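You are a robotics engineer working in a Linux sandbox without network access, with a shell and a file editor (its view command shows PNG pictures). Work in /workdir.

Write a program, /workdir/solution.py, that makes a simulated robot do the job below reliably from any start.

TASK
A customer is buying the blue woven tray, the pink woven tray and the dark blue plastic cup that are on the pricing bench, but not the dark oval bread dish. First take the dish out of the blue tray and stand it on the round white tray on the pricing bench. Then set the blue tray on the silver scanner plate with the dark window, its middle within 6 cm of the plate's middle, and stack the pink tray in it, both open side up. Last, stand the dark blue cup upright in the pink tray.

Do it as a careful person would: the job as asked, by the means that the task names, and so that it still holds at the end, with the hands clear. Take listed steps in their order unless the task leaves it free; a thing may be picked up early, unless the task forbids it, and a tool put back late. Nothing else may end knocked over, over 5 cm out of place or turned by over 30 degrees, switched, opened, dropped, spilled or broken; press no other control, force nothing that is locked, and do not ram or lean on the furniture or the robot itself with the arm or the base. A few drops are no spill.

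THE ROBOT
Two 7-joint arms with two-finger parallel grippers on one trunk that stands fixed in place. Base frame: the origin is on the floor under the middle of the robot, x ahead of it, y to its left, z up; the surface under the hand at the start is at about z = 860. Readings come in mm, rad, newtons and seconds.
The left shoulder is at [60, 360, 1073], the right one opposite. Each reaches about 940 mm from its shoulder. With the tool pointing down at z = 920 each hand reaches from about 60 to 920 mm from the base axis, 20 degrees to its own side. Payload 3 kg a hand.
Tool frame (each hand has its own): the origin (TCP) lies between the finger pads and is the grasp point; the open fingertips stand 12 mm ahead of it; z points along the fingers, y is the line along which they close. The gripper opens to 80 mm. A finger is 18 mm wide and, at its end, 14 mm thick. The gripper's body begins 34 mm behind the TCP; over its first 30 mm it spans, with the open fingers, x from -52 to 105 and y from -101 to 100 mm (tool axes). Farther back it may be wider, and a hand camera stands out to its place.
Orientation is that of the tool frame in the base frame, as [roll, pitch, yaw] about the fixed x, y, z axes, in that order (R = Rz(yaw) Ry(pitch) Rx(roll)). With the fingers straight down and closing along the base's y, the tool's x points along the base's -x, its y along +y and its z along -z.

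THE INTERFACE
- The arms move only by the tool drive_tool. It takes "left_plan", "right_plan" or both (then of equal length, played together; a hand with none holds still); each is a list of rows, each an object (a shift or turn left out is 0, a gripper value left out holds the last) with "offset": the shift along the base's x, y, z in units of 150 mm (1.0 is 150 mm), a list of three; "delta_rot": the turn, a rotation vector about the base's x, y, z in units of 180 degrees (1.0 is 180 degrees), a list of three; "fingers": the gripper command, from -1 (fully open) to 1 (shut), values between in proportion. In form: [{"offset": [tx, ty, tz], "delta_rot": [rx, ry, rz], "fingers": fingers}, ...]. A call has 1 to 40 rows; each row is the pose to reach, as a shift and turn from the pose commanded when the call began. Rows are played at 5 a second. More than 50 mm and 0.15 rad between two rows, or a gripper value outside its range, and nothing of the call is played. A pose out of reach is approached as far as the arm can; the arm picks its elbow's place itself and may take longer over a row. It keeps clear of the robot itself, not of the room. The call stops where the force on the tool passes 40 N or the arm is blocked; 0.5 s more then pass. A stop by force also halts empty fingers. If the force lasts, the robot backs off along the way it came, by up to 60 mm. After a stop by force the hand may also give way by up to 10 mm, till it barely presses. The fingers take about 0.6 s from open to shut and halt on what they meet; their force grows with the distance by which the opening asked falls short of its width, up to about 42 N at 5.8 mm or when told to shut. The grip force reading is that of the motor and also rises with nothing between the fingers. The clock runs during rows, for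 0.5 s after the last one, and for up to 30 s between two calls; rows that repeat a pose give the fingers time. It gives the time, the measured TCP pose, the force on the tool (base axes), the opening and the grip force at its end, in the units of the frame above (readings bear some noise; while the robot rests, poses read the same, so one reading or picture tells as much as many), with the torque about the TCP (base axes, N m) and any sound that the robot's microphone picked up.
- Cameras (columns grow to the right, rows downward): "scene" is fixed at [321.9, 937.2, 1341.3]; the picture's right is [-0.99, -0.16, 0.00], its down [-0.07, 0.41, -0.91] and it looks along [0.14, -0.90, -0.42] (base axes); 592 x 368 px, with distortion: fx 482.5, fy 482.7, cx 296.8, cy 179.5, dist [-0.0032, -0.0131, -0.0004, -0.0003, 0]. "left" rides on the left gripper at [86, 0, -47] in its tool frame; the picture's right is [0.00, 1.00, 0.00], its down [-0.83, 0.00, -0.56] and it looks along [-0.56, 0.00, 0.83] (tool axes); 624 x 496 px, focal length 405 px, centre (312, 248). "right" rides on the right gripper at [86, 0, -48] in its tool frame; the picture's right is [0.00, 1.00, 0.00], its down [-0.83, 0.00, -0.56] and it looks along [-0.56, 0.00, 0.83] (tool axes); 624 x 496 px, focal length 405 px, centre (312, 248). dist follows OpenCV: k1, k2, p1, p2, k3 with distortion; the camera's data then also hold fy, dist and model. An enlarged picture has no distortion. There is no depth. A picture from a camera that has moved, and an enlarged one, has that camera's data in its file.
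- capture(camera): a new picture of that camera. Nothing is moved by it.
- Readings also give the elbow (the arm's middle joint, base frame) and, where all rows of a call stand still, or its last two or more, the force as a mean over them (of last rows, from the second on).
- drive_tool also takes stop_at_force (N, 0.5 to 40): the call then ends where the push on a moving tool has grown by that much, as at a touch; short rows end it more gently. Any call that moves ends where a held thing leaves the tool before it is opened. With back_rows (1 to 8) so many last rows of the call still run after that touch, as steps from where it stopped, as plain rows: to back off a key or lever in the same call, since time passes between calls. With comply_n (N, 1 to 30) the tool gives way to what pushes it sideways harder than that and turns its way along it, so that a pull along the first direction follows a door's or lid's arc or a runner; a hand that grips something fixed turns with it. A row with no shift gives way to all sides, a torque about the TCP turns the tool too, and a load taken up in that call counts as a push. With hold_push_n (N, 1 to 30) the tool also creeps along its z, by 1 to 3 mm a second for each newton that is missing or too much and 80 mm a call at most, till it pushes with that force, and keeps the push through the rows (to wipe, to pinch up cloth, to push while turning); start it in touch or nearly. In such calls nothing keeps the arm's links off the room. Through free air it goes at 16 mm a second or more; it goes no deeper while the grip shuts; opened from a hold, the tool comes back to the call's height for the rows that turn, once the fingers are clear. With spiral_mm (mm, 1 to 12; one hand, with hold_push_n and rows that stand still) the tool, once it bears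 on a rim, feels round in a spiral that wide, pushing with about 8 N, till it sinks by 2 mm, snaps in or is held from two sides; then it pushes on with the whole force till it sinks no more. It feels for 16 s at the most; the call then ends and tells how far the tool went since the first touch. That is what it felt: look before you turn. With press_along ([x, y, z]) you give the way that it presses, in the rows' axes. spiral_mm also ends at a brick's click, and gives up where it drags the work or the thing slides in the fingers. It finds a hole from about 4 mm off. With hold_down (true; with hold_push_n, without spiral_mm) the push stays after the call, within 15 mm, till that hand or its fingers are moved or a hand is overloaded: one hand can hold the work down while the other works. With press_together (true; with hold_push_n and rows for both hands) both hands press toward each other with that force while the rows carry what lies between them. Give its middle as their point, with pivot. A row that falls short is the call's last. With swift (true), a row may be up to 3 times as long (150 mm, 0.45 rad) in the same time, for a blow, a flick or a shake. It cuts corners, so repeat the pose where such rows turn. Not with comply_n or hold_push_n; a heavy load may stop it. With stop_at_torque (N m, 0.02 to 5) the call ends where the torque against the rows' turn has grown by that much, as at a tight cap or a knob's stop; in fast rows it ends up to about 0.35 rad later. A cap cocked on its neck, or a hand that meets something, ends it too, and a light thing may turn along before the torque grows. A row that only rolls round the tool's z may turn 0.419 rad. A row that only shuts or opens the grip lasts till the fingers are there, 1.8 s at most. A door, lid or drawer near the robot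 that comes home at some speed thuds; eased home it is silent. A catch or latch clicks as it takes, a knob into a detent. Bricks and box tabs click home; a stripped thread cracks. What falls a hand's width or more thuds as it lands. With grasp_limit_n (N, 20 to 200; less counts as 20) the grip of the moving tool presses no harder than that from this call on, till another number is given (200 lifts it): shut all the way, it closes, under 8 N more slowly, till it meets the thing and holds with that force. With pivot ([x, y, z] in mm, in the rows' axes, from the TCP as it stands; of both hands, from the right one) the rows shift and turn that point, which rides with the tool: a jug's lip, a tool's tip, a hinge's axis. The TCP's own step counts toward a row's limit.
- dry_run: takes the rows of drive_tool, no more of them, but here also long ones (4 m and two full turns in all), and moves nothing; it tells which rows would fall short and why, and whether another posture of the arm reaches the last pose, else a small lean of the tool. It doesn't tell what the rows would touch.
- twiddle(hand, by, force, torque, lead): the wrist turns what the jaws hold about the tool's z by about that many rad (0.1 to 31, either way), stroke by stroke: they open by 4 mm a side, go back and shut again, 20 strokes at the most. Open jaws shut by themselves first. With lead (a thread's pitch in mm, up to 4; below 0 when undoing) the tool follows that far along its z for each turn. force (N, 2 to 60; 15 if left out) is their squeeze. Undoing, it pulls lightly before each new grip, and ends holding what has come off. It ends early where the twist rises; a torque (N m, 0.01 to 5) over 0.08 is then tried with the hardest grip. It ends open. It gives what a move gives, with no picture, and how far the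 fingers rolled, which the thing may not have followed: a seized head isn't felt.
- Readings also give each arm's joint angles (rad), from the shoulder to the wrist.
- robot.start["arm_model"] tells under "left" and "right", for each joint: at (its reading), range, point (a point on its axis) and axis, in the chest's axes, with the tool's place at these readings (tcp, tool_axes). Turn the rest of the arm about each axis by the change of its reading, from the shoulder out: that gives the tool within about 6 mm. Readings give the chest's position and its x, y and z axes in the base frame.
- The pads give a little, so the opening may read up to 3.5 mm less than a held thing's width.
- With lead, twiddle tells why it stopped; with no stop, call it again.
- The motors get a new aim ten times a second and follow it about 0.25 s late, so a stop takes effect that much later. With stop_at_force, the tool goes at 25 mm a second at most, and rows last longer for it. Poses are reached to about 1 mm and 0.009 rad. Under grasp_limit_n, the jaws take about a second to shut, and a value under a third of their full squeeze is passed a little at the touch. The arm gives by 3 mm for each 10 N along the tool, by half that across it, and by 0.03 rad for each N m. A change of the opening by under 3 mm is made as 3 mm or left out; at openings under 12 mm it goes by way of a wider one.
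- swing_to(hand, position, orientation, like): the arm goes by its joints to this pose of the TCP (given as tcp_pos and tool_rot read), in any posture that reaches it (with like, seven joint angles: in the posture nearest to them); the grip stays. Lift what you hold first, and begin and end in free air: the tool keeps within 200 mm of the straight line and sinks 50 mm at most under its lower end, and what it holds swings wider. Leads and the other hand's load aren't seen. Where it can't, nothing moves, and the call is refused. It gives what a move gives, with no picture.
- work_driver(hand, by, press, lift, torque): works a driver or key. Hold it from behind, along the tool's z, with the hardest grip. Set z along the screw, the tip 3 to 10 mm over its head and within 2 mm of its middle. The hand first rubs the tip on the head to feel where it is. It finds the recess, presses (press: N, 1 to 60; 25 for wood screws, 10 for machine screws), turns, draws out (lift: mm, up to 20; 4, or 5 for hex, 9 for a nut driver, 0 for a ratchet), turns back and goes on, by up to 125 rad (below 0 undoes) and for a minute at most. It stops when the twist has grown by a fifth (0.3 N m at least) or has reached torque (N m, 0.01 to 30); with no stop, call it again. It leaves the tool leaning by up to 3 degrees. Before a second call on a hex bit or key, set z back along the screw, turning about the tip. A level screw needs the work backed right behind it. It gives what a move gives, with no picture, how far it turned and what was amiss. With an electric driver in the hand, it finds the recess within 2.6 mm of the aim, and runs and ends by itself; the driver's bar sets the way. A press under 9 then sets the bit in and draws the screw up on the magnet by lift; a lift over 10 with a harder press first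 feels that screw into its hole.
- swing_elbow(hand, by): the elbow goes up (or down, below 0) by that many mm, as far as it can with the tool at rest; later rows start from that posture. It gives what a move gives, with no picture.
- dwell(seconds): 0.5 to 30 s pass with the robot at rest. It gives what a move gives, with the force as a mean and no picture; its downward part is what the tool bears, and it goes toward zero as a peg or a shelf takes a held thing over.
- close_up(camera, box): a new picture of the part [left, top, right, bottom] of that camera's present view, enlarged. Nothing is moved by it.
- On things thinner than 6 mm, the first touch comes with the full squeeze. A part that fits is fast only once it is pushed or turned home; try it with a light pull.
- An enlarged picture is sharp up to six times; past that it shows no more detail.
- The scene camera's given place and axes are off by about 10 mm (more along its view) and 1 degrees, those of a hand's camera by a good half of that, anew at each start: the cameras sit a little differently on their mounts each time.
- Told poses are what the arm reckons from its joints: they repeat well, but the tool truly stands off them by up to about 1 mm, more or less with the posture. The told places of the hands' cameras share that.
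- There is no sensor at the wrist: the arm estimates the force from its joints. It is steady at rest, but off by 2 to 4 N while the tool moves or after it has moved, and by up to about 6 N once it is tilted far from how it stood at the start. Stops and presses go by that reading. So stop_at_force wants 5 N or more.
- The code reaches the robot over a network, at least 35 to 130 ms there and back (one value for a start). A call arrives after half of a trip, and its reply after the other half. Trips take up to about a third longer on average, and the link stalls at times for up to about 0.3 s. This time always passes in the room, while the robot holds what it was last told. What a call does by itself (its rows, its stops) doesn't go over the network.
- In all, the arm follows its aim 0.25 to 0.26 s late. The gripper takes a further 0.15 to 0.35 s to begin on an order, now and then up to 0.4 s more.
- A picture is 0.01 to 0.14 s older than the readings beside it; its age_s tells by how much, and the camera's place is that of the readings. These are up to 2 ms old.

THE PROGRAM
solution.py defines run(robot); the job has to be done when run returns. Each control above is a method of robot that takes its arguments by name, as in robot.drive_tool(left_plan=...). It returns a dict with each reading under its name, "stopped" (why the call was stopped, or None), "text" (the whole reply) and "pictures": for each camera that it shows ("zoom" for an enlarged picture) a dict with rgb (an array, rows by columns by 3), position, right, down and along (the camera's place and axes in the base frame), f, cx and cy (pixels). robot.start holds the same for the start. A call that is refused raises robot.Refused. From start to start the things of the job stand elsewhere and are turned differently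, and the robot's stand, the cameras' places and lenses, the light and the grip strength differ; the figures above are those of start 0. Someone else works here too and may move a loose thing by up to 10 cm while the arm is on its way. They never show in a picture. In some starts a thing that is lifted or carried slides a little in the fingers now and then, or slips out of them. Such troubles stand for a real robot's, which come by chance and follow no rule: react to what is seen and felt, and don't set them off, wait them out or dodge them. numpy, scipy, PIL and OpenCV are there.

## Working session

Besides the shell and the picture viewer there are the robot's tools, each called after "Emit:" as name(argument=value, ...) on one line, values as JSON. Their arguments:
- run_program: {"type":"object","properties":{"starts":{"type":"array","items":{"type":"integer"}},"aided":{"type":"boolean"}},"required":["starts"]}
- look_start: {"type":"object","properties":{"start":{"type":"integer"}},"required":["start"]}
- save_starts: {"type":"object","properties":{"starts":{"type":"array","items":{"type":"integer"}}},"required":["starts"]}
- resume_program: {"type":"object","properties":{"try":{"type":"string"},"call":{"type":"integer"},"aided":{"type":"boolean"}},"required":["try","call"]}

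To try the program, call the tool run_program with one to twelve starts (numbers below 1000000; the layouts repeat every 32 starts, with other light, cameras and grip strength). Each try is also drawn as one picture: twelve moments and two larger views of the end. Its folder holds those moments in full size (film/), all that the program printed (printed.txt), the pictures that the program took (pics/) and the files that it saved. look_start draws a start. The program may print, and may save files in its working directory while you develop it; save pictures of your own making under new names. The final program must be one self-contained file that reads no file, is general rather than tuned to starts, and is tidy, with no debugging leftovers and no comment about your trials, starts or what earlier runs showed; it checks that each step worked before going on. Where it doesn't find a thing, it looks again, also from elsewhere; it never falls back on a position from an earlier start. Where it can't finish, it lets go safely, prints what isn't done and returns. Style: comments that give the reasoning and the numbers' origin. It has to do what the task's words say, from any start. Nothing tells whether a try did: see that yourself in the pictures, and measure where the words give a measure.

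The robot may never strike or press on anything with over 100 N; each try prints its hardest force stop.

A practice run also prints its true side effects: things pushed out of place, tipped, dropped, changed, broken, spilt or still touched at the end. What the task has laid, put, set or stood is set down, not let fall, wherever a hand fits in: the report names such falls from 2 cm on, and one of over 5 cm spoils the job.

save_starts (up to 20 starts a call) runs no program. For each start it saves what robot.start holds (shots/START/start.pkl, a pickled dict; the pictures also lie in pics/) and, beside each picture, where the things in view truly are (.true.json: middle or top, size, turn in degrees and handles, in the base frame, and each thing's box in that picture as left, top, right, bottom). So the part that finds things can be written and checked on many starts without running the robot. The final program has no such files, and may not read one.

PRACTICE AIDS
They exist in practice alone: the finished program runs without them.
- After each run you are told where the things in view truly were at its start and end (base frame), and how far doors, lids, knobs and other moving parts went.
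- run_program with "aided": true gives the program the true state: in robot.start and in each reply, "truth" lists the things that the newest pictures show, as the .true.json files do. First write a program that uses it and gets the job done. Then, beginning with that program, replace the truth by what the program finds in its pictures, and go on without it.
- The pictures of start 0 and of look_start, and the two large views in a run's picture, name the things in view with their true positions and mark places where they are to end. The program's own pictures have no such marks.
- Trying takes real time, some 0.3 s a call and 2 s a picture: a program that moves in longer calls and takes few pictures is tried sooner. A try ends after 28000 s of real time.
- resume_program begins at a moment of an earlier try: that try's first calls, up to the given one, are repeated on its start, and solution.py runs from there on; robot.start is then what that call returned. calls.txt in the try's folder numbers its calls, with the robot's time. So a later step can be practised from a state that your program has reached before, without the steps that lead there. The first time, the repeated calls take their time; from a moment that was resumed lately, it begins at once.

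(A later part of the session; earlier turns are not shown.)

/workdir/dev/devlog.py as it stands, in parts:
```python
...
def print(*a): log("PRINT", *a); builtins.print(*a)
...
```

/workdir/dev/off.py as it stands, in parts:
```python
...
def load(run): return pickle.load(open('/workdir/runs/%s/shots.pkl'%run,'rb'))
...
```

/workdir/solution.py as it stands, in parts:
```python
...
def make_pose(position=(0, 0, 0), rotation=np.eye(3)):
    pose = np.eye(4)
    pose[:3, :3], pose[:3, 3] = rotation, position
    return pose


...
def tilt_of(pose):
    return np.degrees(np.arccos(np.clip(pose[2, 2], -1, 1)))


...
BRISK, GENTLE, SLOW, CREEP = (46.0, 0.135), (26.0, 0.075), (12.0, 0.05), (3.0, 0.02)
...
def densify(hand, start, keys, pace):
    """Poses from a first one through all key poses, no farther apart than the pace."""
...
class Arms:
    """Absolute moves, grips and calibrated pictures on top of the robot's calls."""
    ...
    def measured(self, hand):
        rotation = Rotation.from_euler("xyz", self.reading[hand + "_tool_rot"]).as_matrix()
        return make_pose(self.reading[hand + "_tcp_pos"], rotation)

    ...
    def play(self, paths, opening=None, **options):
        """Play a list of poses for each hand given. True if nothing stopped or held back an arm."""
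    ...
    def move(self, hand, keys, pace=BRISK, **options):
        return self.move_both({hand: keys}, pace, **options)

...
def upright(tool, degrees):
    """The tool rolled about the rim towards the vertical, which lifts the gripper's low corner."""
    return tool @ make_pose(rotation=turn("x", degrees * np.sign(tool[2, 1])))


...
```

```bash
cd /workdir; python3 - <<'E'
import pickle, numpy as np
np.set_printoptions(precision=3, suppress=True, linewidth=200)
d=pickle.load(open('runs/048_start326/probe.pkl','rb'))
for x in d:
    print(type(x), x.keys() if hasattr(x,'keys') else x)
s=d[0]
for k in s:
    if k not in ('pictures','arm_model'): print(k, s[k] if not isinstance(s[k],str) else s[k][:50])
st=pickle.load(open('shots/0/start.pkl','rb'))
for h in ('left','right'):
    print(h, st['arm_model'][h])
E
for r in 031 034 035 036 037 039 040; do echo == $r; ls runs/${r}_start315 | tr '\n' ' '; grep -h -i "stopped in\|hardest" runs/${r}_start315/*.txt | cut -c1-250 | head -4; done
```

```text
<class 'dict'> dict_keys(['stopped', 'text', 'time_s', 'left_tcp_pos', 'left_tool_rot', 'left_contact_force', 'left_torque', 'left_opening', 'left_gripper_force', 'left_joint angles', 'left_elbow', 'right_tcp_pos', 'right_tool_rot', 'right_contact_force', 'right_torque', 'right_opening', 'right_gripper_force', 'right_joint angles', 'right_elbow', "right joints allow a turn about the tool's z of", 'chest position', 'chest axes', 'stops so far', 'stopped in row 10 (right hand)', 'truth', 'pictures', 'arm_model'])
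<class 'list'> [{'stopped': None, 'text': 'taken', 'taken': '', 'truth': [{'name': 'bread dish', 'centre': [403.0, -106.0, 897.0], 'size': [264.0, 131.0, 67.0], 'yaw': 90.0, 'tilt': 0, 'foot_top_z': [863.0, 931.0]}, {'name': 'round tray', 'centre': [425.0, -107.0, 876.0], 'size': [254.0, 254.0, 32.0], 'yaw': -12.0, 'tilt': 0, 'foot_top_z': [860.0, 892.0]}, {'name': 'woven tray', 'centre': [746.0, -105.0, 897.0], 'size': [275.0, 407.0, 63.0], 'yaw': -173.0, 'tilt': 1, 'foot_top_z': [860.0, 934.0]}, {'name': 'scanner plate', 'top': [710.0, -100.0, 862.0], 'size': [200.0, 280.0], 'yaw': -90.0}, {'name': 'woven tray', 'centre': [616.0, 252.0, 891.0], 'size': [275.0, 407.0, 63.0], 'yaw': -72.0, 'tilt': 0, 'foot_top_z': [860.0, 923.0]}, {'name': 'plastic cup', 'centre': [313.0, 206.0, 910.0], 'size': [74.0, 72.0, 100.0], 'yaw': -155.0, 'tilt': 0, 'foot_top_z': [860.0, 960.0]}, {'name': 'new tray', 'top': [616.0, 252.0, 864.0], 'size': [177.0, 264.0], 'yaw': -72.0}, {'name': 'clear key', 'centre': [975.0, -135.0, 900.0], 'handles': [[975.0, -135.0, 906.0]], 'moves': 'slides', 'axis': [0.0, 0.0, -1.0], 'now': -0.0, 'shut_open': [0.0, 3.0]}, {'name': 'price checker switch', 'centre': [975.0, -80.0, 900.0], 'handles': [[976.0, -80.0, 904.0]], 'moves': 'turns', 'axis': [0.0, 1.0, 0.0], 'pivot': [975.0, -80.0, 898.0], 'now': 12.0, 'shut_open': [-12.0, 12.0]}, {'name': 'barcode scanner trigger', 'centre': [956.0, 75.0, 985.0], 'handles': [[948.0, 75.0, 980.0]], 'moves': 'turns', 'axis': [0.0, -1.0, 0.0], 'pivot': [962.0, 75.0, 1004.0], 'now': -0.0, 'shut_open': [0.0, 12.0]}, {'name': 'print key', 'centre': [863.0, -428.0, 949.0], 'handles': [[863.0, -428.0, 955.0]], 'moves': 'slides', 'axis': [0.0, 0.0, -1.0], 'now': -0.0, 'shut_open': [0.0, 3.0]}, {'name': 'label roll', 'centre': [990.0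, -255.0, 890.0], 'size': [70.0, 70.0, 60.0], 'yaw': -90.0, 'tilt': 0, 'foot_top_z': [860.0, 920.0]}, {'name': 'ticket printer', 'centre': [915.0, -390.0, 902.0], 'size': [130.0, 230.0, 85.0], 'yaw': -90.0, 'tilt': 0, 'foot_top_z': [860.0, 945.0]}, {'name': 'barcode scanner', 'centre': [990.0, 75.0, 956.0], 'size': [66.0, 115.0, 193.0], 'yaw': -90.0, 'tilt': 0, 'foot_top_z': [860.0, 1053.0], 'handles': [[993.0, 75.0, 935.0]]}, {'name': 'label roll', 'centre': [954.0, -390.0, 910.0], 'size': [60.0, 70.0, 70.0], 'yaw': -90.0, 'tilt': 15, 'foot_top_z': [867.0, 953.0]}, {'name': 'printer lid', 'centre': [966.0, -390.0, 958.0], 'handles': [[895.0, -390.0, 960.0]], 'moves': 'turns', 'axis': [0.0, 1.0, 0.0], 'pivot': [1028.0, -390.0, 947.0], 'now': -0.0, 'shut_open': [0.0, 95.0]}], 'pictures': {'left': {'position': array([ 500. ,  229.1, 1420.4]), 'right': array([ 0.785,  0.617, -0.046]), 'down': array([ 0.523, -0.622,  0.583]), 'along': array([ 0.332, -0.482, -0.811]), 'f': 405.4, 'cx': 312.0, 'cy': 248.0, 'age_s': 0.093, 'rgb': array([[[ 40,  41,  46],
        [ 39,  42,  45],
        [ 37,  39,  41],
        ...,
        [199, 188, 192],
        [200, 190, 192],
        [202, 189, 193]],

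       [[ 41,  43,  47],
        [ 39,  42,  45],
        [ 39,  40,  45],
        ...,
        [194, 182, 187],
        [197, 186, 189],
        [199, 187, 191]],

       [[ 40,  42,  44],
        [ 39,  40,  44],
        [ 40,  40,  45],
        ...,
        [184, 172, 177],
        [190, 177, 183],
        [195, 183, 187]],

       ...,

       [[129, 132, 143],
        [139, 145, 153],
        [143, 147, 158],
        ...,
        [106, 108, 119],
        [106, 110, 119],
        [107, 112, 119]],

       [[131, 136, 148],
        [140, 146, 155],
        [144, 148, 159],
        ...,
        [108, 110, 120],
        [109, 112, 121],
        [109, 113, 119]],

       [[130, 134, 146],
        [139, 145, 154],
        [142, 147, 157],
        ...,
        [108, 110, 118],
        [107, 110, 118],
        [106, 108, 114]]], shape=(496, 624, 3), dtype=uint8)}}}, {'stopped': None, 'text': 'taken', 'taken': '', 'truth': [{'name': 'bread dish', 'centre': [403.0, -106.0, 897.0], 'size': [264.0, 131.0, 67.0], 'yaw': 90.0, 'tilt': 0, 'foot_top_z': [863.0, 931.0]}, {'name': 'round tray', 'centre': [425.0, -107.0, 876.0], 'size': [254.0, 254.0, 32.0], 'yaw': -12.0, 'tilt': 0, 'foot_top_z': [860.0, 892.0]}, {'name': 'woven tray', 'centre': [746.0, -105.0, 897.0], 'size': [275.0, 407.0, 63.0], 'yaw': -173.0, 'tilt': 1, 'foot_top_z': [860.0, 934.0]}, {'name': 'scanner plate', 'top': [710.0, -100.0, 862.0], 'size': [200.0, 280.0], 'yaw': -90.0}, {'name': 'woven tray', 'centre': [616.0, 252.0, 891.0], 'size': [275.0, 407.0, 63.0], 'yaw': -72.0, 'tilt': 0, 'foot_top_z': [860.0, 923.0]}, {'name': 'plastic cup', 'centre': [313.0, 206.0, 910.0], 'size': [74.0, 72.0, 100.0], 'yaw': -155.0, 'tilt': 0, 'foot_top_z': [860.0, 960.0]}, {'name': 'new tray', 'top': [616.0, 252.0, 864.0], 'size':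 [177.0, 264.0], 'yaw': -72.0}, {'name': 'clear key', 'centre': [975.0, -135.0, 900.0], 'handles': [[975.0, -135.0, 906.0]], 'moves': 'slides', 'axis': [0.0, 0.0, -1.0], 'now': -0.0, 'shut_open': [0.0, 3.0]}, {'name': 'price checker switch', 'centre': [975.0, -80.0, 900.0], 'handles': [[976.0, -80.0, 904.0]], 'moves': 'turns', 'axis': [0.0, 1.0, 0.0], 'pivot': [975.0, -80.0, 898.0], 'now': 12.0, 'shut_open': [-12.0, 12.0]}, {'name': 'barcode scanner trigger', 'centre': [956.0, 75.0, 985.0], 'handles': [[948.0, 75.0, 980.0]], 'moves': 'turns', 'axis': [0.0, -1.0, 0.0], 'pivot': [962.0, 75.0, 1004.0], 'now': -0.0, 'shut_open': [0.0, 12.0]}, {'name': 'print key', 'centre': [863.0, -428.0, 949.0], 'handles': [[863.0, -428.0, 955.0]], 'moves': 'slides', 'axis': [0.0, 0.0, -1.0], 'now': -0.0, 'shut_open': [0.0, 3.0]}, {'name': 'label roll', 'centre': [990.0, -255.0, 890.0], 'size': [70.0, 70.0, 60.0], 'yaw': -90.0, 'tilt': 0, 'foot_top_z': [860.0, 920.0]}, {'name': 'ticket printer', 'centre': [915.0, -390.0, 902.0], 'size': [130.0, 230.0, 85.0], 'yaw': -90.0, 'tilt': 0, 'foot_top_z': [860.0, 945.0]}, {'name': 'barcode scanner', 'centre': [990.0, 75.0, 956.0], 'size': [66.0, 115.0, 193.0], 'yaw': -90.0, 'tilt': 0, 'foot_top_z': [860.0, 1053.0], 'handles': [[993.0, 75.0, 935.0]]}, {'name': 'printer lid', 'centre': [966.0, -390.0, 958.0], 'handles': [[895.0, -390.0, 960.0]], 'moves': 'turns', 'axis': [0.0, 1.0, 0.0], 'pivot': [1028.0, -390.0, 947.0], 'now': -0.0, 'shut_open': [0.0, 95.0]}], 'pictures': {'right': {'position': array([585.4, -35.8, 963.9]), 'right': array([0.893, 0.116, 0.435]), 'down': array([-0.138, -0.85 ,  0.508]), 'along': array([ 0.429, -0.513, -0.743]), 'f': 405.4, 'cx': 312.0, 'cy': 248.0, 'age_s': 0.098, 'rgb': array([[[220, 218, 218],
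        [216, 213, 214],
        [215, 212, 214],
        ...,
        [156, 186, 195],
        [157, 185, 196],
        [159, 189, 198]],

       [[216, 213, 213],
        [216, 214, 214],
        [214, 212, 213],
        ...,
        [153, 184, 192],
        [156, 186, 196],
        [159, 189, 198]],

       [[213, 211, 212],
        [213, 211, 212],
        [214, 212, 214],
        ...,
        [151, 182, 190],
        [155, 185, 193],
        [158, 188, 197]],

       ...,

       [[ 67,  65,  62],
        [ 65,  62,  61],
        [ 67,  65,  63],
        ...,
        [125, 122, 115],
        [127, 122, 116],
        [128, 125, 117]],

       [[ 70,  67,  64],
        [ 68,  65,  63],
        [ 69,  66,  64],
        ...,
        [126, 122, 116],
        [127, 123, 116],
        [130, 126, 119]],

       [[ 68,  65,  62],
        [ 68,  64,  61],
        [ 69,  67,  63],
        ...,
        [127, 122, 116],
        [127, 122, 116],
        [127, 123, 116]]], shape=(496, 624, 3), dtype=uint8)}}}, {'stopped': None, 'text': 'taken', 'taken': '', 'truth': [{'name': 'bread dish', 'centre': [403.0, -106.0, 897.0], 'size': [264.0, 131.0, 67.0], 'yaw': 90.0, 'tilt': 0, 'foot_top_z': [863.0, 931.0]}, {'name': 'round tray', 'centre': [425.0, -107.0, 876.0], 'size': [254.0, 254.0, 32.0], 'yaw': -12.0, 'tilt': 0, 'foot_top_z': [860.0, 892.0]}, {'name': 'woven tray', 'centre': [746.0, -105.0, 897.0], 'size': [275.0, 407.0, 63.0], 'yaw': -173.0, 'tilt': 1, 'foot_top_z': [860.0, 934.0]}, {'name': 'scanner plate', 'top': [710.0, -100.0, 862.0], 'size': [200.0, 280.0], 'yaw': -90.0}, {'name': 'woven tray', 'centre': [616.0, 252.0, 891.0], 'size': [275.0, 407.0, 63.0], 'yaw': -72.0, 'tilt': 0, 'foot_top_z': [860.0, 923.0]}, {'name': 'plastic cup', 'centre': [313.0, 206.0, 910.0], 'size':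 [74.0, 72.0, 100.0], 'yaw': -155.0, 'tilt': 0, 'foot_top_z': [860.0, 960.0]}, {'name': 'new tray', 'top': [616.0, 252.0, 864.0], 'size': [177.0, 264.0], 'yaw': -72.0}, {'name': 'clear key', 'centre': [975.0, -135.0, 900.0], 'handles': [[975.0, -135.0, 906.0]], 'moves': 'slides', 'axis': [0.0, 0.0, -1.0], 'now': -0.0, 'shut_open': [0.0, 3.0]}, {'name': 'price checker switch', 'centre': [975.0, -80.0, 900.0], 'handles': [[976.0, -80.0, 904.0]], 'moves': 'turns', 'axis': [0.0, 1.0, 0.0], 'pivot': [975.0, -80.0, 898.0], 'now': 12.0, 'shut_open': [-12.0, 12.0]}, {'name': 'barcode scanner trigger', 'centre': [956.0, 75.0, 985.0], 'handles': [[948.0, 75.0, 980.0]], 'moves': 'turns', 'axis': [0.0, -1.0, 0.0], 'pivot': [962.0, 75.0, 1004.0], 'now': -0.0, 'shut_open': [0.0, 12.0]}, {'name': 'print key', 'centre': [863.0, -428.0, 949.0], 'handles': [[863.0, -428.0, 955.0]], 'moves': 'slides', 'axis': [0.0, 0.0, -1.0], 'now': -0.0, 'shut_open': [0.0, 3.0]}, {'name': 'label roll', 'centre': [990.0, -255.0, 890.0], 'size': [70.0, 70.0, 60.0], 'yaw': -90.0, 'tilt': 0, 'foot_top_z': [860.0, 920.0]}, {'name': 'ticket printer', 'centre': [915.0, -390.0, 902.0], 'size': [130.0, 230.0, 85.0], 'yaw': -90.0, 'tilt': 0, 'foot_top_z': [860.0, 945.0]}, {'name': 'barcode scanner', 'centre': [990.0, 75.0, 956.0], 'size': [66.0, 115.0, 193.0], 'yaw': -90.0, 'tilt': 0, 'foot_top_z': [860.0, 1053.0], 'handles': [[993.0, 75.0, 935.0]]}, {'name': 'printer lid', 'centre': [966.0, -390.0, 958.0], 'handles': [[895.0, -390.0, 960.0]], 'moves': 'turns', 'axis': [0.0, 1.0, 0.0], 'pivot': [1028.0, -390.0, 947.0], 'now': -0.0, 'shut_open': [0.0, 95.0]}], 'pictures': {'scene': {'position': array([   4.9, 1135.5, 1424.4]), 'right': array([-0.912, -0.41 ,  0.   ]), 'down': array([-0.14 ,  0.312, -0.94 ]), 'along':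 array([ 0.385, -0.857, -0.342]), 'f': 498.9, 'cx': 296.8, 'cy': 179.5, 'fy': 499.0, 'dist': array([-0.003, -0.013, -0.   , -0.   ,  0.   ]), 'model': 'radial', 'age_s': 0.07, 'rgb': array([[[194, 195, 197],
        [195, 197, 200],
        [194, 196, 199],
        ...,
        [137, 137, 137],
        [137, 136, 136],
        [137, 138, 137]],

       [[194, 196, 198],
        [194, 196, 198],
        [194, 196, 198],
        ...,
        [137, 137, 136],
        [137, 136, 136],
        [137, 137, 136]],

       [[194, 196, 198],
        [194, 196, 198],
        [194, 196, 198],
        ...,
        [136, 136, 136],
        [136, 136, 136],
        [136, 136, 136]],

       ...,

       [[103, 100,  97],
        [103,  99,  98],
        [105, 102,  99],
        ...,
        [ 48,  48,  51],
        [ 46,  46,  49],
        [ 45,  45,  49]],

       [[104, 101,  99],
        [103, 100,  98],
        [102,  99,  96],
        ...,
        [ 48,  48,  51],
        [ 46,  47,  50],
        [ 45,  46,  48]],

       [[105, 102, 100],
        [102,  98,  96],
        [102,  98,  96],
        ...,
        [ 47,  48,  51],
        [ 46,  46,  49],
        [ 44,  46,  47]]], shape=(368, 592, 3), dtype=uint8)}}}]
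stopped stopped in row 10 (right hand): the force on the t
text time_s: 113.7
left_tcp_pos: [552.2, 159.6, 1374.3]
time_s 113.7
left_tcp_pos [552.2, 159.6, 1374.3]
left_tool_rot [-3.096, 0.023, 2.238]
left_contact_force [1.5, 1.0, -0.3]
left_torque [0.02, 0.23, 0.03]
left_opening 80.0
left_gripper_force 0.1
left_joint angles [0.401, 0.073, -0.04, 1.178, 0.056, 1.894, -0.525]
left_elbow [157.9, 322.1, 1382.1]
right_tcp_pos [617.4, -119.2, 920.3]
right_tool_rot [2.691, -0.002, 1.7]
right_contact_force [-1.1, 0.8, -0.5]
right_torque [-0.19, -0.17, -0.24]
right_opening 1.8
right_gripper_force 32.9
right_joint angles [1.028, 0.344, -0.583, 2.297, 0.182, 0.134, 1.78]
right_elbow [187.0, -237.0, 1346.8]
right joints allow a turn about the tool's z of [1.047, -6.283]
chest position [-0.1, 0.1, 1073.1]
chest axes [[1.0, 0.0, 0.0001], [0.0, 1.0, 0.0001], [-0.0001, -0.0001, 1.0]]
stops so far 1, the hardest at 232 N
stopped in row 10 (right hand) the force on the tool passed its limit at 232 N (t
truth [{'name': 'bread dish', 'centre': [403.0, -106.0, 897.0], 'size': [264.0, 131.0, 67.0], 'yaw': 90.0, 'tilt': 0, 'foot_top_z': [863.0, 931.0]}, {'name': 'round tray', 'centre': [425.0, -107.0, 876.0], 'size': [254.0, 254.0, 32.0], 'yaw': -12.0, 'tilt': 0, 'foot_top_z': [860.0, 892.0]}, {'name': 'woven tray', 'centre': [746.0, -106.0, 897.0], 'size': [275.0, 407.0, 63.0], 'yaw': -173.0, 'tilt': 1, 'foot_top_z': [860.0, 933.0]}, {'name': 'scanner plate', 'top': [710.0, -100.0, 862.0], 'size': [200.0, 280.0], 'yaw': -90.0}, {'name': 'woven tray', 'centre': [616.0, 252.0, 891.0], 'size': [275.0, 407.0, 63.0], 'yaw': -72.0, 'tilt': 0, 'foot_top_z': [860.0, 923.0]}, {'name': 'plastic cup', 'centre': [313.0, 206.0, 910.0], 'size': [74.0, 72.0, 100.0], 'yaw': -155.0, 'tilt': 0, 'foot_top_z':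 [860.0, 960.0]}, {'name': 'new tray', 'top': [616.0, 252.0, 864.0], 'size': [177.0, 264.0], 'yaw': -72.0}, {'name': 'clear key', 'centre': [975.0, -135.0, 900.0], 'handles': [[975.0, -135.0, 906.0]], 'moves': 'slides', 'axis': [0.0, 0.0, -1.0], 'now': -0.0, 'shut_open': [0.0, 3.0]}, {'name': 'price checker switch', 'centre': [975.0, -80.0, 900.0], 'handles': [[976.0, -80.0, 904.0]], 'moves': 'turns', 'axis': [0.0, 1.0, 0.0], 'pivot': [975.0, -80.0, 898.0], 'now': 12.0, 'shut_open': [-12.0, 12.0]}, {'name': 'print key', 'centre': [863.0, -428.0, 949.0], 'handles': [[863.0, -428.0, 955.0]], 'moves': 'slides', 'axis': [0.0, 0.0, -1.0], 'now': -0.0, 'shut_open': [0.0, 3.0]}, {'name': 'barcode scanner trigger', 'centre': [956.0, 75.0, 985.0], 'handles': [[948.0, 75.0, 980.0]], 'moves': 'turns', 'axis': [0.0, -1.0, 0.0], 'pivot': [962.0, 75.0, 1004.0], 'now': -0.0, 'shut_open': [0.0, 12.0]}, {'name': 'label roll', 'centre': [990.0, -255.0, 890.0], 'size': [70.0, 70.0, 60.0], 'yaw': -90.0, 'tilt': 0, 'foot_top_z': [860.0, 920.0]}, {'name': 'ticket printer', 'centre': [915.0, -390.0, 902.0], 'size': [130.0, 230.0, 85.0], 'yaw': -90.0, 'tilt': 0, 'foot_top_z': [860.0, 945.0]}, {'name': 'barcode scanner', 'centre': [990.0, 75.0, 956.0], 'size': [66.0, 115.0, 193.0], 'yaw': -90.0, 'tilt': 0, 'foot_top_z': [860.0, 1053.0], 'handles': [[993.0, 75.0, 935.0]]}, {'name': 'label roll', 'centre': [954.0, -390.0, 910.0], 'size': [60.0, 70.0, 70.0], 'yaw': -90.0, 'tilt': 15, 'foot_top_z': [867.0, 953.0]}, {'name': 'printer lid', 'centre': [966.0, -390.0, 958.0], 'handles': [[895.0, -390.0, 960.0]], 'moves': 'turns', 'axis': [0.0, 1.0, 0.0], 'pivot': [1028.0, -390.0, 947.0], 'now': -0.0, 'shut_open': [0.0, 95.0]}]
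left {'at': [0.21799, 0.04224, 0.08988, 1.90852, -0.00401, 1.19101, 0.30945], 'range': [[-2.86234, 2.86234], [-1.72788, 1.72788], [-2.86234, 2.86234], [0.10472, 3.03687], [-2.86234, 2.86234], [-0.57596, 3.12414], [-3.64774, 2.07694]], 'point': [[60.0, 360.0, 0.0], [60.0, 360.0, 0.0], [73.0, 357.1, 315.7], [151.6, 332.1, 312.2], [520.5, 214.6, 246.5], [520.5, 214.6, 246.5], [604.4, 187.8, 139.5]], 'axis': [[0.0, 0.0, -1.0], [0.2162, 0.9763, 0.0], [-0.0412, 0.0091, -0.9991], [0.3029, 0.953, -0.0038], [-0.8847, 0.2826, 0.3707], [0.3043, 0.9526, -0.0001], [0.0, 0.0001, 1.0]], 'slides': [False, False, False, False, False, False, False], 'tcp': [604.4, 187.8, 39.5], 'tool_axes': [[-1.0, -0.0002, 0.0], [-0.0002, 1.0, -0.0001], [0.0, -0.0001, -1.0]]}
right {'at': [0.02932, -0.21939, 0.07749, 2.10591, 0.01728, 1.25542, 0.09931], 'range': [[-2.86234, 2.86234], [-1.72788, 1.72788], [-2.86234, 2.86234], [0.10472, 3.03687], [-2.86234, 2.86234], [-0.57596, 3.12414], [-3.64774, 2.07694]], 'point': [[60.0, -360.0, 0.0], [60.0, -360.0, 0.0], [-8.7, -362.0, 308.4], [71.3, -353.3, 326.3], [459.8, -313.0, 285.3], [459.8, -313.0, 285.3], [547.3, -304.3, 178.2]], 'axis': [[0.0, 0.0, 1.0], [-0.0293, 0.9996, 0.0], [-0.2175, -0.0064, 0.976], [-0.1048, 0.9944, -0.0169], [0.9457, 0.0944, -0.311], [-0.0995, 0.995, -0.0004], [-0.0008, -0.0005, -1.0]], 'slides': [False, False, False, False, False, False, False], 'tcp': [547.2, -304.4, 78.2], 'tool_axes': [[-1.0, -0.0003, 0.0008], [-0.0003, 1.0, -0.0005], [-0.0008, -0.0005, -1.0]]}
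== 031
calls.txt film film.png out.txt pics printed.txt shots.pkl solution.py   #78 t111.5 r n10 [615.9, -181.3, 911.8] F [0.5, -1.8, 2.7] op 2.2 41.0 stopped in row 10 (right hand): the force on the tool passed its limit at 59 N (the readings are from after th
== 034
calls.txt film film.png pics printed.txt probe.pkl solution.py == 035
calls.txt film film.png printed.txt solution.py == 036
calls.txt film film.png printed.txt solution.py same [616.9, -181.3, 911.8] 155.5 [6.5, 0.4, 1.9] [-0.01, -0.49, 0.22] 2.2 [0.52, 0.258, -0.222, 2.37, -0.176, 0.099, 1.929] stopped in row 9 (right hand): the force on the tool passed its limit at 42 N (t []
== 037
calls.txt film film.png printed.txt solution.py == 039
calls.txt film film.png out.txt pics printed.txt shots.pkl solution.py == 040
calls.txt film film.png out.txt pics printed.txt shots.pkl solution.py   #61 t90.3 r n11 [550.1, -590.9, 1025.3] F [-1.3, 0.1, -1.1] op 0.0 31.7 stopped in row 4 (right hand): the held thing left the tool; the commanded pose is now the measured one
  #122 t197.5 l n11 [518.4, 313.0, 922.2] F [0.4, -0.2, -0.8] op 5.0 41.0 stopped in row 11 (left hand): the force on the tool changed by as much as was asked; the commanded pose now l
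```

```bash
cd /workdir; cat dev/devlog.py; cat runs/048_start326/solution.py | head -30
```

```text
# ======== dev logging
import builtins, pickle, traceback, time as _time
np.set_printoptions(precision=1, suppress=True, linewidth=200)
def log(*a): builtins.print(*a, file=open("out.txt", "a"))
def print(*a): log("PRINT", *a); builtins.print(*a)
def P(T): return "(%.1f %.1f %.1f y%.1f t%.1f)" % (*T[:3, 3], yaw_of(T), tilt_of(T))
SHOTS = []; TRUTH = {}; SPY = []
def _truth(x):
    for t in x.get("truth") or []:
        n = {"bread dish": "dish", "round tray": "round", "plastic cup": "cup", "woven tray": "tray"}.get(t["name"])
        if not n or t["centre"][1] > 720: continue
        v = (*t["centre"], t["foot_top_z"][0], t["yaw"] + (90 if n == "tray" else 0), t["tilt"])
        TRUTH.setdefault(n, {})[v] = None
class Spy:
    def __init__(s, r): s.r = r; s.start = r.start; s.Refused = r.Refused; s.n = 0; s.last = r.start; SPY.append(s)
    def __getattr__(s, k):
        f = getattr(s.r, k)
        def g(**kw):
            s.n += 1
            try: x = f(**kw)
            except Exception as e:
                log("  REFUSED", k, e); raise
            if k == "dry_run":
                if "short" in x["text"]: log("  #%d dry" % s.n, x["text"][:170])
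            elif k == "capture":
                _truth(x); SHOTS.append(dict(n=s.n, cam=kw["camera"], pic=x["pictures"][kw["camera"]], truth=x.get("truth"), read={a: b for a, b in s.last.items() if a not in ("pictures", "text", "truth")}))
            else:
                s.last = x
                if k in ("swing_to", "swing_elbow"): log("  #%d swing" % s.n, kw["hand"], x[kw["hand"] + "_joint angles"], x["stopped"])
                for h in HANDS:
                    if h + "_plan" in kw and (x[h + "_tcp_pos"][2] < 1130 or x["stopped"] or "short" in x["text"]):
                        log("  #%d t%.1f %s n%d" % (s.n, x["time_s"], h[0], len(kw[h + "_plan"])), x[h + "_tcp_pos"], "F", x[h + "_contact_force"], "op", x[h + "_opening"], x[h + "_gripper_force"], (x["stopped"] or "")[:110], *[l[:150] for l in x["text"].split("\n") if "sound" in l or "heard" in l or "short" in l])
            return x
        return g
def _wrap(cls, name, after):
    f = getattr(cls, name)
    def g(self, *a, **k):
        pre = dict(poses=dict(self.poses), plate=self.plate) if cls is Scene else None
        r = f(self, *a, **k); after(self, r, a, k, pre); return r
    setattr(cls, name, g)
_LAST = {}
def _refined(self, r, a, k, pre): _LAST[tuple(r.pose[:3, 3].round(4))] = r
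def _updated(self, r, a, k, pre):
    SHOTS.append(dict(update=[v.told for v in a[0]], held=k.get("held"), before=pre["poses"], after=dict(self.poses), plate=self.plate, mount=dict(JOB[0].arms.mount), n=SPY[0].n))
    def one(n):
        if n not in self.poses: return n + " LOST"
        if n in r: return n + " DOUBT"
        if pre["poses"].get(n) is self.poses[n]: return ""
        f = _LAST.get(tuple(self.poses[n][:3, 3].round(4))) or Fit(None, -1, -1, 0); c = place(self.poses[n], UP * SHAPES[n].height / 2)
        s = "%s %.0f,%.0f,%.0f y%.0f t%.0f [%.2f %.2f]" % (n, *c[:2], self.poses[n][2, 3], yaw_of(self.poses[n]), tilt_of(self.poses[n]), f.shown, f.support)
        return s
    log(" see#%d" % SPY[0].n, " | ".join(filter(None, map(one, SHAPES))))
    if TRUTH: log("    true", " | ".join("%s %.0f,%.0f,%.0f y%.0f t%.0f" % (n, v[0], v[1], v[3], v[4], v[5]) for n in TRUTH for v in TRUTH[n] if (n, v) not in _LAST)); _LAST.update({(n, v): 1 for n in TRUTH for v in TRUTH[n]}); TRUTH.clear()
def _gripped(self, r, a, k, pre):
    if r is None: log(" GRIP LOST"); r = np.linalg.inv(self.poses[a[0].name]) @ a[1]
    d = np.linalg.inv(a[0].held) @ r; T = self.poses[a[0].name]
    SHOTS.append(dict(grip=[v.told for v in a[2]], name=a[0].name, held=a[0].held, tool=a[1], before=pre["poses"], found=r, plate=self.plate, mount=dict(JOB[0].arms.mount), n=SPY[0].n))
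    log(" grip", a[0].name, "d", d[:3, 3], np.degrees(Rotation.from_matrix(d[:3, :3]).as_rotvec()), "centre", place(T, UP * SHAPES[a[0].name].height / 2), "y%.1f t%.1f" % (yaw_of(T), tilt_of(T)), "sup %.2f" % fit_outline(self.sights(a[0].name, a[2]), SHAPES[a[0].name], T, IN_GRIP * 1e-3).support)
_wrap(Scene, "fit", _refined); _wrap(Scene, "update", _updated); _wrap(Scene, "follow_grip", _gripped)
JOB = []
_wrap(Job, "__init__", lambda s, r, a, k, p: JOB.append(s))
_wrap(Job, "calibrate_cameras", lambda s, r, a, k, p: log("plate", P(r), {h: (m[:3], np.degrees(m[3:]) * 10) for h, m in s.arms.mount.items()}))
_wrap(Job, "choose", lambda s, r, a, k, p: log("PLAN", r[0].name, r[0].hand, "c%.1f" % r[0].cost, "pick", P(r[0].pick), "goal", P(r[0].goal), "put", P(r[0].put), "ASIDE" * r[1].aside))
_wrap(Job, "bring", lambda s, r, a, k, p: log(" final goal", P(r.goal), "put", P(r.put)))
_run = run
def run(robot):
    t = _time.process_time()
    try: _run(Spy(robot))
    except Exception:
        log(traceback.format_exc()); builtins.print("CRASH")
    finally:
        log("cpu", _time.process_time() - t); pickle.dump(SHOTS, open("shots.pkl", "wb"))
import pickle
def run(robot):
    s = robot.start
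    print("\n".join(l for l in s["text"].split("\n") if not l.startswith("left") and "chest" not in l)[:1100])
    pickle.dump((s, [robot.capture(camera=c) for c in ("left", "right", "scene")]), open("probe.pkl", "wb"))
```

```bash
cd /workdir
for r in 035 036 037; do echo == $r; cut -c1-230 runs/${r}_start315/printed.txt | head -24; done; cat runs/036_start315/solution.py | tail -30; grep -n "#7[5-9] " runs/031_start315/out.txt | cut -c1-200
```

```text
== 035
[614.1, -180.8, 948.9] 152.4 [0.7, -0.1, -0.6] [-0.07, 0.45, 0.26] 1.8 [ 516.4 -245.9  932.3] [0.482, 0.166, -0.202] None
[613.9, -180.8, 919.3] 152.4 [0.7, -1.1, -0.8] [0.05, 0.39, 0.3] 1.8 [ 508.2 -183.9  902.7] [0.555, 0.241, -0.279] None
[613.9, -180.6, 917.5] 153.3 [0.7, -1.4, -0.3] [0.07, 0.46, 0.3] 1.8 [ 504.9 -160.5  902.3] [0.572, 0.246, -0.286] None
[613.9, -181.0, 915.5] 154.3 [0.3, 0.4, -0.5] [0.02, 0.17, 0.2] 1.8 [ 515.7 -246.2  902.3] [0.532, 0.246, -0.243] None
[614.7, -180.8, 913.9] 154.6 [0.8, -0.2, 1.9] [-0.03, -0.43, 0.31] 1.8 [ 516.5 -246.   901.3] [0.585, 0.253, -0.283] None
[614.2, -181.5, 912.5] 155.2 [1.5, -0.4, 3.0] [0.21, -0.58, 0.38] 1.8 [ 516.  -246.9  901. ] [0.574, 0.255, -0.271] None
[614.5, -180.7, 911.7] 156.0 [0.9, -0.3, 4.6] [-0.07, -0.73, -0.06] 2.2 [ 515.9 -245.7  901.6] [0.602, 0.258, -0.288] None
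== 036
same [616.9, -181.3, 911.8] 155.5 [6.5, 0.4, 1.9] [-0.01, -0.49, 0.22] 2.2 [0.52, 0.258, -0.222, 2.37, -0.176, 0.099, 1.929] stopped in row 9 (right hand): the force on the tool passed its limit at 42 N (t []
same [612.6, -180.4, 910.7] 158.9 [-1.5, -0.8, 7.9] [0.18, -0.84, 0.45] 2.9 [0.639, 0.258, -0.314, 2.354, 0.0, 0.182, 1.798]  []
y+15 [613.4, -164.9, 912.4] 158.9 [-0.8, -0.3, 6.0] [0.61, -0.7, 0.26] 3.2 [0.733, 0.274, -0.375, 2.332, 0.052, 0.195, 1.791]  []
x+15 [627.3, -180.7, 910.5] 158.8 [-0.7, -0.3, 6.3] [-0.5, -0.79, 0.18] 2.9 [0.677, 0.295, -0.354, 2.306, 0.058, 0.197, 1.747]  []
same [612.9, -180.4, 910.7] 158.9 [-1.1, -0.2, 5.8] [-0.35, -0.71, 0.16] 2.9 [0.731, 0.269, -0.396, 2.351, 0.068, 0.185, 1.749]  []
creep [612.7, -180.4, 910.4] 159.0 [-0.9, -1.7, 5.5] [0.32, -0.6, 0.45] 3.2 [0.693, 0.264, -0.361, 2.351, 0.037, 0.185, 1.773]  []
creep [612.6, -180.7, 910.2] 158.9 [0.2, -0.9, 5.5] [0.25, -0.65, 0.31] 2.9 [0.719, 0.267, -0.386, 2.353, 0.066, 0.183, 1.749]  []
== 037
start [614.5, -180.9, 985.7] 152.4 [-0.2, -0.3, -0.1] [-0.05, 0.39, 0.19] 1.8 [0.222, 0.084, 0.065, 2.382, -0.372, 0.213, 2.07]  []
creep [614.4, -180.6, 912.6] 157.2 [0.4, -1.7, 7.0] [0.32, -0.67, 0.3] 2.5 [0.6, 0.255, -0.284, 2.365, -0.072, 0.143, 1.859]  []

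def run(robot):
    """Do the job, and tell what is left undone."""
    job = Job(robot)
    try:
        job.work()
    except (Setback, robot.Refused) as reason:
        print(f"Stopped: {reason}.")
    for name in job.to_do():
        print(f"Not done: {STEPS[name]}.")
    if not job.to_do():
        print("All done.")

def run(robot):
    np.set_printoptions(precision=1, suppress=True, linewidth=200)
    arms=Arms(robot); arms.shut['right']=True
    cur=arms.aim['right']
    level=make_pose((614.4,-180.9,910.5),cur[:3,:3]); put=shifted(upright(level,6.6),-2*UP)
    low=shifted(level,6.6*1.7*UP)
    def show(tag):
        r=arms.reading
        print(tag,r['right_tcp_pos'],round(tilt_of(arms.measured('right')),1),r['right_contact_force'],r['right_torque'],r['right_opening'],r['right_joint angles'],(r['stopped'] or '')[:80],[l for l in r['text'].split('\n') if 'sound' in l or 'heard' in l])
    for tag,dx,dy,pace in [('same',0,0,SLOW),('same',0,0,SLOW),('y+15',0,15,SLOW),('x+15',15,0,SLOW),('same',0,0,SLOW),('creep',0,0,(3,.02)),('creep',0,0,(3,.02))]:
        o=np.array([dx,dy,0.])
        arms.move('right',[shifted(level,60*UP+o)],GENTLE)
        if pace is SLOW: arms.move('right',[shifted(low,o),shifted(put,o)],SLOW,stop_at_force=25)
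        else:
            arms.move('right',[shifted(low,o)],SLOW,stop_at_force=25); arms.move('right',[shifted(put,o)],pace,stop_at_force=25)
        show(tag)
        arms.move('right',[shifted(level,60*UP+o)],GENTLE)
64: see#75 round 435,-138,860 y-0 t0 [0.72 1.00] | pink 669,286,860 y72 t0 [0.35 1.00] | dish 413,-138,863 y90 t0 [1.00 0.94]
66:  #76 swing right [-0.422, -0.016, 0.731, 2.353, -0.211, 0.346, 1.934] None
67:  #77 t107.4 r n4 [614.3, -180.8, 985.5] F [-0.2, -0.3, -0.1] op 1.8 40.6 
69:  #78 t111.5 r n10 [615.9, -181.3, 911.8] F [0.5, -1.8, 2.7] op 2.2 41.0 stopped in row 10 (right hand): the force on the tool passed its limit at 59 N (the readings are from after th
70:  #79 t113.2 r n3 [615.1, -181.0, 911.4] F [1.0, -0.5, 1.2] op 43.6 0.0 
```

```bash
cd /workdir; cat > dev/probe_head.py <<'E'

np.set_printoptions(precision=2, suppress=True, linewidth=200)
def show(arms, tag, h='right'):
    r = arms.reading
    tr = [t for t in r.get('truth') or [] if t['name'] == 'woven tray' and t['centre'][1] < 100]
    print(tag, 't%.1f' % r['time_s'], r[h + '_tcp_pos'], 'tilt %.1f' % (180 - tilt_of(arms.measured(h))), 'F', r[h + '_contact_force'], r[h + '_opening'], r[h + '_joint angles'],
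          (r['stopped'] or '')[14:90], [l[:60] for l in r['text'].split('\n') if 'sound' in l or 'heard' in l], [(t['centre'], t['yaw'], t['tilt'], t['foot_top_z']) for t in tr])
E
cat > dev/probe.sh <<'E'
#!/bin/bash
cd /workdir/dev; cat final_v2.py probe_head.py - > ../solution.py
E
chmod +x dev/probe.sh
dev/probe.sh <<'E'
def run(robot):
    arms=Arms(robot); arms.shut['right']=True
    show(arms,'start'); print(robot.start['right_tool_rot'], robot.start['right_elbow'])
    cur=arms.aim['right']
    for roll in (5,):
        put=upright(make_pose((cur[0,3],cur[1,3],908.5),cur[:3,:3]),roll)
        low=make_pose((cur[0,3],cur[1,3],908.5+1.7*roll+2),cur[:3,:3])
        keys=[low]+densify('right',low,[put],CREEP)
        poses=densify('right',cur,keys+keys[-1:],SLOW)
        print(len(poses),[round(p[2,3],1) for p in poses])
        arms.move('right',keys,SLOW,stop_at_force=25)
        show(arms,'down')
E
```

```text
(no output)
```

Emit:
resume_program(try="046_start326", call=74, aided=true)

```text
start 326: the program ran to its end; ended at 114 s after 1 calls; force stops 0; side effects: single tray is still touched; picture: runs/049_start326/film.png
truly, at the start (base frame, mm): bread dish middle [550.0, -410.0, 898.0], turned 0.0 degrees; round tray middle [425.0, -107.0, 876.0], turned -12.0 degrees; woven tray middle [550.0, -410.0, 891.0], turned -90.0 degrees; scanner plate top [710.0, -100.0, 862.0], turned -90.0 degrees; woven tray middle [616.0, 252.0, 891.0], turned -72.0 degrees; plastic cup middle [313.0, 206.0, 910.0], turned -155.0 degrees; new tray top [616.0, 252.0, 864.0], turned -72.0 degrees; print key middle [863.0, -428.0, 949.0], slid to -0.0 (shut 0.0, open 3.0); barcode scanner trigger middle [956.0, 75.0, 985.0], turned to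 -0.0 degrees (shut 0.0, open 12.0); barcode scanner middle [990.0, 75.0, 956.0], turned -90.0 degrees; lid middle [1005.0, 250.0, 1027.0], turned -80.0 degrees; ticket printer middle [915.0, -390.0, 902.0], turned -90.0 degrees
truly, at the end (base frame, mm): bread dish middle [403.0, -106.0, 897.0], turned 90.0 degrees; round tray middle [425.0, -107.0, 876.0], turned -12.0 degrees; woven tray middle [741.0, -98.0, 894.0], turned -173.0 degrees; scanner plate top [710.0, -100.0, 862.0], turned -90.0 degrees; woven tray middle [616.0, 252.0, 891.0], turned -72.0 degrees; plastic cup middle [313.0, 206.0, 910.0], turned -155.0 degrees; new tray top [616.0, 252.0, 864.0], turned -72.0 degrees; clear key middle [975.0, -135.0, 900.0], slid to -0.0 (shut 0.0, open 3.0); price checker switch middle [975.0, -80.0, 900.0], turned to 12.0 degrees (shut -12.0, open 12.0); barcode scanner trigger middle [956.0, 75.0, 985.0], turned to -0.0 degrees (shut 0.0, open 12.0); print key middle [863.0, -428.0, 949.0], slid to -0.0 (shut 0.0, open 3.0); label roll middle [990.0, -255.0, 890.0], turned -90.0 degrees; ticket printer middle [915.0, -390.0, 902.0], turned -90.0 degrees; barcode scanner middle [990.0, 75.0, 956.0], turned -90.0 degrees; printer lid middle [966.0, -390.0, 958.0], turned to -0.0 degrees (shut 0.0, open 95.0)
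truly, parts that move: print key slides from 0 (shut) to 3 (open) mm: -0 at the start, -0 to -0 on the way, -0 at the end; barcode scanner trigger turns from 0 (shut) to 12 (open) degrees: -0 at the start, -0 to -0 on the way, -0 at the end; price checker switch turns from -12 (shut) to 12 (open) degrees: 12 at the start, 12 to 12 on the way, 12 at the end; clear key slides from 0 (shut) to 3 (open) mm: -0 at the start, -0 to -0 on the way, -0 at the end; printer lid turns from 0 (shut) to 95 (open) degrees: -0 at the start, -0 to -0 on the way, -0 at the end; cleaning cabinet drawer slides from 0 (shut) to 655 (open) mm: 0 at the start, 0 to 0 on the way, 0 at the end
start t110.9 [611.2, -115.6, 946.1] tilt 30.4 F [-0.8, -0.1, -2.0] 2.6 [1.03, 0.265, -0.62, 2.349, -0.182, 0.07, 2.084]  [] [([741.0, -99.0, 924.0], -173.0, 0, [892.0, 956.0])]
[2.611, -0.002, 1.704] [177.0, -258.0, 1359.8]
9 [np.float64(937.1), np.float64(928.0), np.float64(919.0), np.float64(916.9), np.float64(914.8), np.float64(912.7), np.float64(910.6), np.float64(908.5), np.float64(908.5)]
down t113.8 [611.9, -114.8, 915.5] tilt 26.6 F [0.4, -0.2, 10.8] 1.8 [1.04, 0.351, -0.579, 2.314, 0.195, 0.098, 1.778]  [] [([741.0, -98.0, 894.0], -173.0, 0, [862.0, 925.0])]
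```

```bash
cd /workdir
dev/probe.sh <<'E'
def run(robot):
    arms=Arms(robot); arms.shut['right']=True
    cur=arms.aim['right']; roll=5
    put=upright(make_pose((cur[0,3],cur[1,3],912.5),cur[:3,:3]),roll)
    low=make_pose((cur[0,3],cur[1,3],912.5+1.7*roll+2),cur[:3,:3])
    keys=densify('right',cur,[low],(4,0.02))+densify('right',low,[put],(2,0.015))
    for k in keys:
        arms.play({'right':[k]},stop_at_force=25)
        show(arms,'%.1f'%k[2,3])
E
```

```text
(no output)
```

Emit:
resume_program(try="046_start326", call=74)

```text
start 326: the program ran to its end; ended at 121 s after 12 calls; force stops 0; side effects: single tray is still touched; picture: runs/050_start326/film.png
truly, at the start (base frame, mm): bread dish middle [550.0, -410.0, 898.0], turned 0.0 degrees; round tray middle [425.0, -107.0, 876.0], turned -12.0 degrees; woven tray middle [550.0, -410.0, 891.0], turned -90.0 degrees; scanner plate top [710.0, -100.0, 862.0], turned -90.0 degrees; woven tray middle [616.0, 252.0, 891.0], turned -72.0 degrees; plastic cup middle [313.0, 206.0, 910.0], turned -155.0 degrees; new tray top [616.0, 252.0, 864.0], turned -72.0 degrees; print key middle [863.0, -428.0, 949.0], slid to -0.0 (shut 0.0, open 3.0); barcode scanner trigger middle [956.0, 75.0, 985.0], turned to -0.0 degrees (shut 0.0, open 12.0); barcode scanner middle [990.0, 75.0, 956.0], turned -90.0 degrees; lid middle [1005.0, 250.0, 1027.0], turned -80.0 degrees; ticket printer middle [915.0, -390.0, 902.0], turned -90.0 degrees
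truly, at the end (base frame, mm): bread dish middle [403.0, -106.0, 897.0], turned 90.0 degrees; round tray middle [425.0, -107.0, 876.0], turned -12.0 degrees; woven tray middle [741.0, -99.0, 894.0], turned -173.0 degrees; scanner plate top [710.0, -100.0, 862.0], turned -90.0 degrees; woven tray middle [616.0, 252.0, 891.0], turned -72.0 degrees; plastic cup middle [313.0, 206.0, 910.0], turned -155.0 degrees; new tray top [616.0, 252.0, 864.0], turned -72.0 degrees; clear key middle [975.0, -135.0, 900.0], slid to -0.0 (shut 0.0, open 3.0); price checker switch middle [975.0, -80.0, 900.0], turned to 12.0 degrees (shut -12.0, open 12.0); barcode scanner trigger middle [956.0, 75.0, 985.0], turned to -0.0 degrees (shut 0.0, open 12.0); print key middle [863.0, -428.0, 949.0], slid to -0.0 (shut 0.0, open 3.0); label roll middle [990.0, -255.0, 890.0], turned -90.0 degrees; ticket printer middle [915.0, -390.0, 902.0], turned -90.0 degrees; barcode scanner middle [990.0, 75.0, 956.0], turned -90.0 degrees
truly, parts that move: print key slides from 0 (shut) to 3 (open) mm: -0 at the start, -0 to -0 on the way, -0 at the end; barcode scanner trigger turns from 0 (shut) to 12 (open) degrees: -0 at the start, -0 to -0 on the way, -0 at the end; clear key slides from 0 (shut) to 3 (open) mm: -0 at the start, -0 to -0 on the way, -0 at the end; price checker switch turns from -12 (shut) to 12 (open) degrees: 12 at the start, 12 to 12 on the way, 12 at the end; printer lid turns from 0 (shut) to 95 (open) degrees: -0 at the start, -0 to -0 on the way, -0 at the end
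942.2 t111.7 [610.9, -116.0, 942.3] tilt 30.4 F [-1.0, -0.5, -2.4] 2.6 [1.058, 0.281, -0.639, 2.353, -0.119, 0.058, 2.037]  [] []
938.4 t112.5 [610.6, -115.5, 938.5] tilt 30.4 F [1.1, 0.5, -1.5] 2.6 [1.049, 0.288, -0.628, 2.354, -0.113, 0.049, 2.035]  [] []
934.5 t113.3 [610.7, -115.3, 934.5] tilt 30.4 F [0.8, 0.7, -1.4] 2.6 [1.07, 0.305, -0.639, 2.353, -0.042, 0.04, 1.981]  [] []
930.7 t114.3 [610.8, -115.4, 931.1] tilt 30.4 F [0.7, 0.1, -0.1] 2.6 [1.059, 0.312, -0.628, 2.354, -0.038, 0.031, 1.979]  [] []
926.9 t115.2 [610.6, -115.1, 926.8] tilt 30.4 F [0.5, -0.3, -1.4] 2.6 [1.072, 0.328, -0.628, 2.354, 0.028, 0.021, 1.929]  [] []
923.0 t116.0 [610.9, -115.6, 922.6] tilt 30.3 F [-1.0, -0.3, -0.1] 2.6 [1.058, 0.337, -0.614, 2.353, 0.033, 0.014, 1.927]  [] []
921.2 t116.8 [610.8, -115.0, 921.3] tilt 29.9 F [-0.3, 0.3, -0.8] 2.6 [1.058, 0.34, -0.607, 2.347, 0.075, 0.023, 1.892]  [] []
919.5 t117.8 [611.2, -115.5, 919.8] tilt 29.0 F [-1.0, 0.8, -2.3] 2.6 [1.061, 0.344, -0.606, 2.34, 0.115, 0.042, 1.854]  [] []
917.8 t118.5 [611.5, -115.8, 917.2] tilt 27.8 F [-0.8, 1.3, -3.3] 1.8 [1.065, 0.351, -0.597, 2.328, 0.23, 0.066, 1.754]  [] []
916.0 t119.3 [611.1, -115.8, 915.6] tilt 27.4 F [-0.2, -0.9, -2.0] 1.8 [1.061, 0.353, -0.593, 2.325, 0.23, 0.075, 1.754]  [] []
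914.2 t120.1 [611.4, -115.3, 915.4] tilt 26.8 F [1.0, 0.2, 1.6] 1.8 [1.054, 0.353, -0.588, 2.318, 0.232, 0.091, 1.752]  [] []
912.5 t121.0 [611.3, -115.3, 915.4] tilt 26.5 F [-1.2, -1.2, 7.5] 1.8 [1.054, 0.353, -0.59, 2.314, 0.232, 0.101, 1.752]  [] []
```

```bash
cd /workdir; dev/probe.sh <<'E'
def run(robot):
    arms=Arms(robot); arms.shut['right']=True
    cur=arms.aim['right']
    for roll,z in ((9.4,912.5),(9.4,912.5),(9.4,911),(9.4,910),(14.4,912.5),(9.4,912.5),(4.4,912.5),(9.4,912)):
        put=upright(make_pose((cur[0,3],cur[1,3],z),cur[:3,:3]),roll)
        low=make_pose((cur[0,3],cur[1,3],z+1.7*roll+2),cur[:3,:3])
        arms.move('right',[low]+densify('right',low,[put],CREEP),SLOW,stop_at_force=25)
        show(arms,'down %.1f %.1f'%(roll,z))
        arms.move('right',[low,cur],SLOW)
        show(arms,'  up')
E
```

```text
(no output)
```

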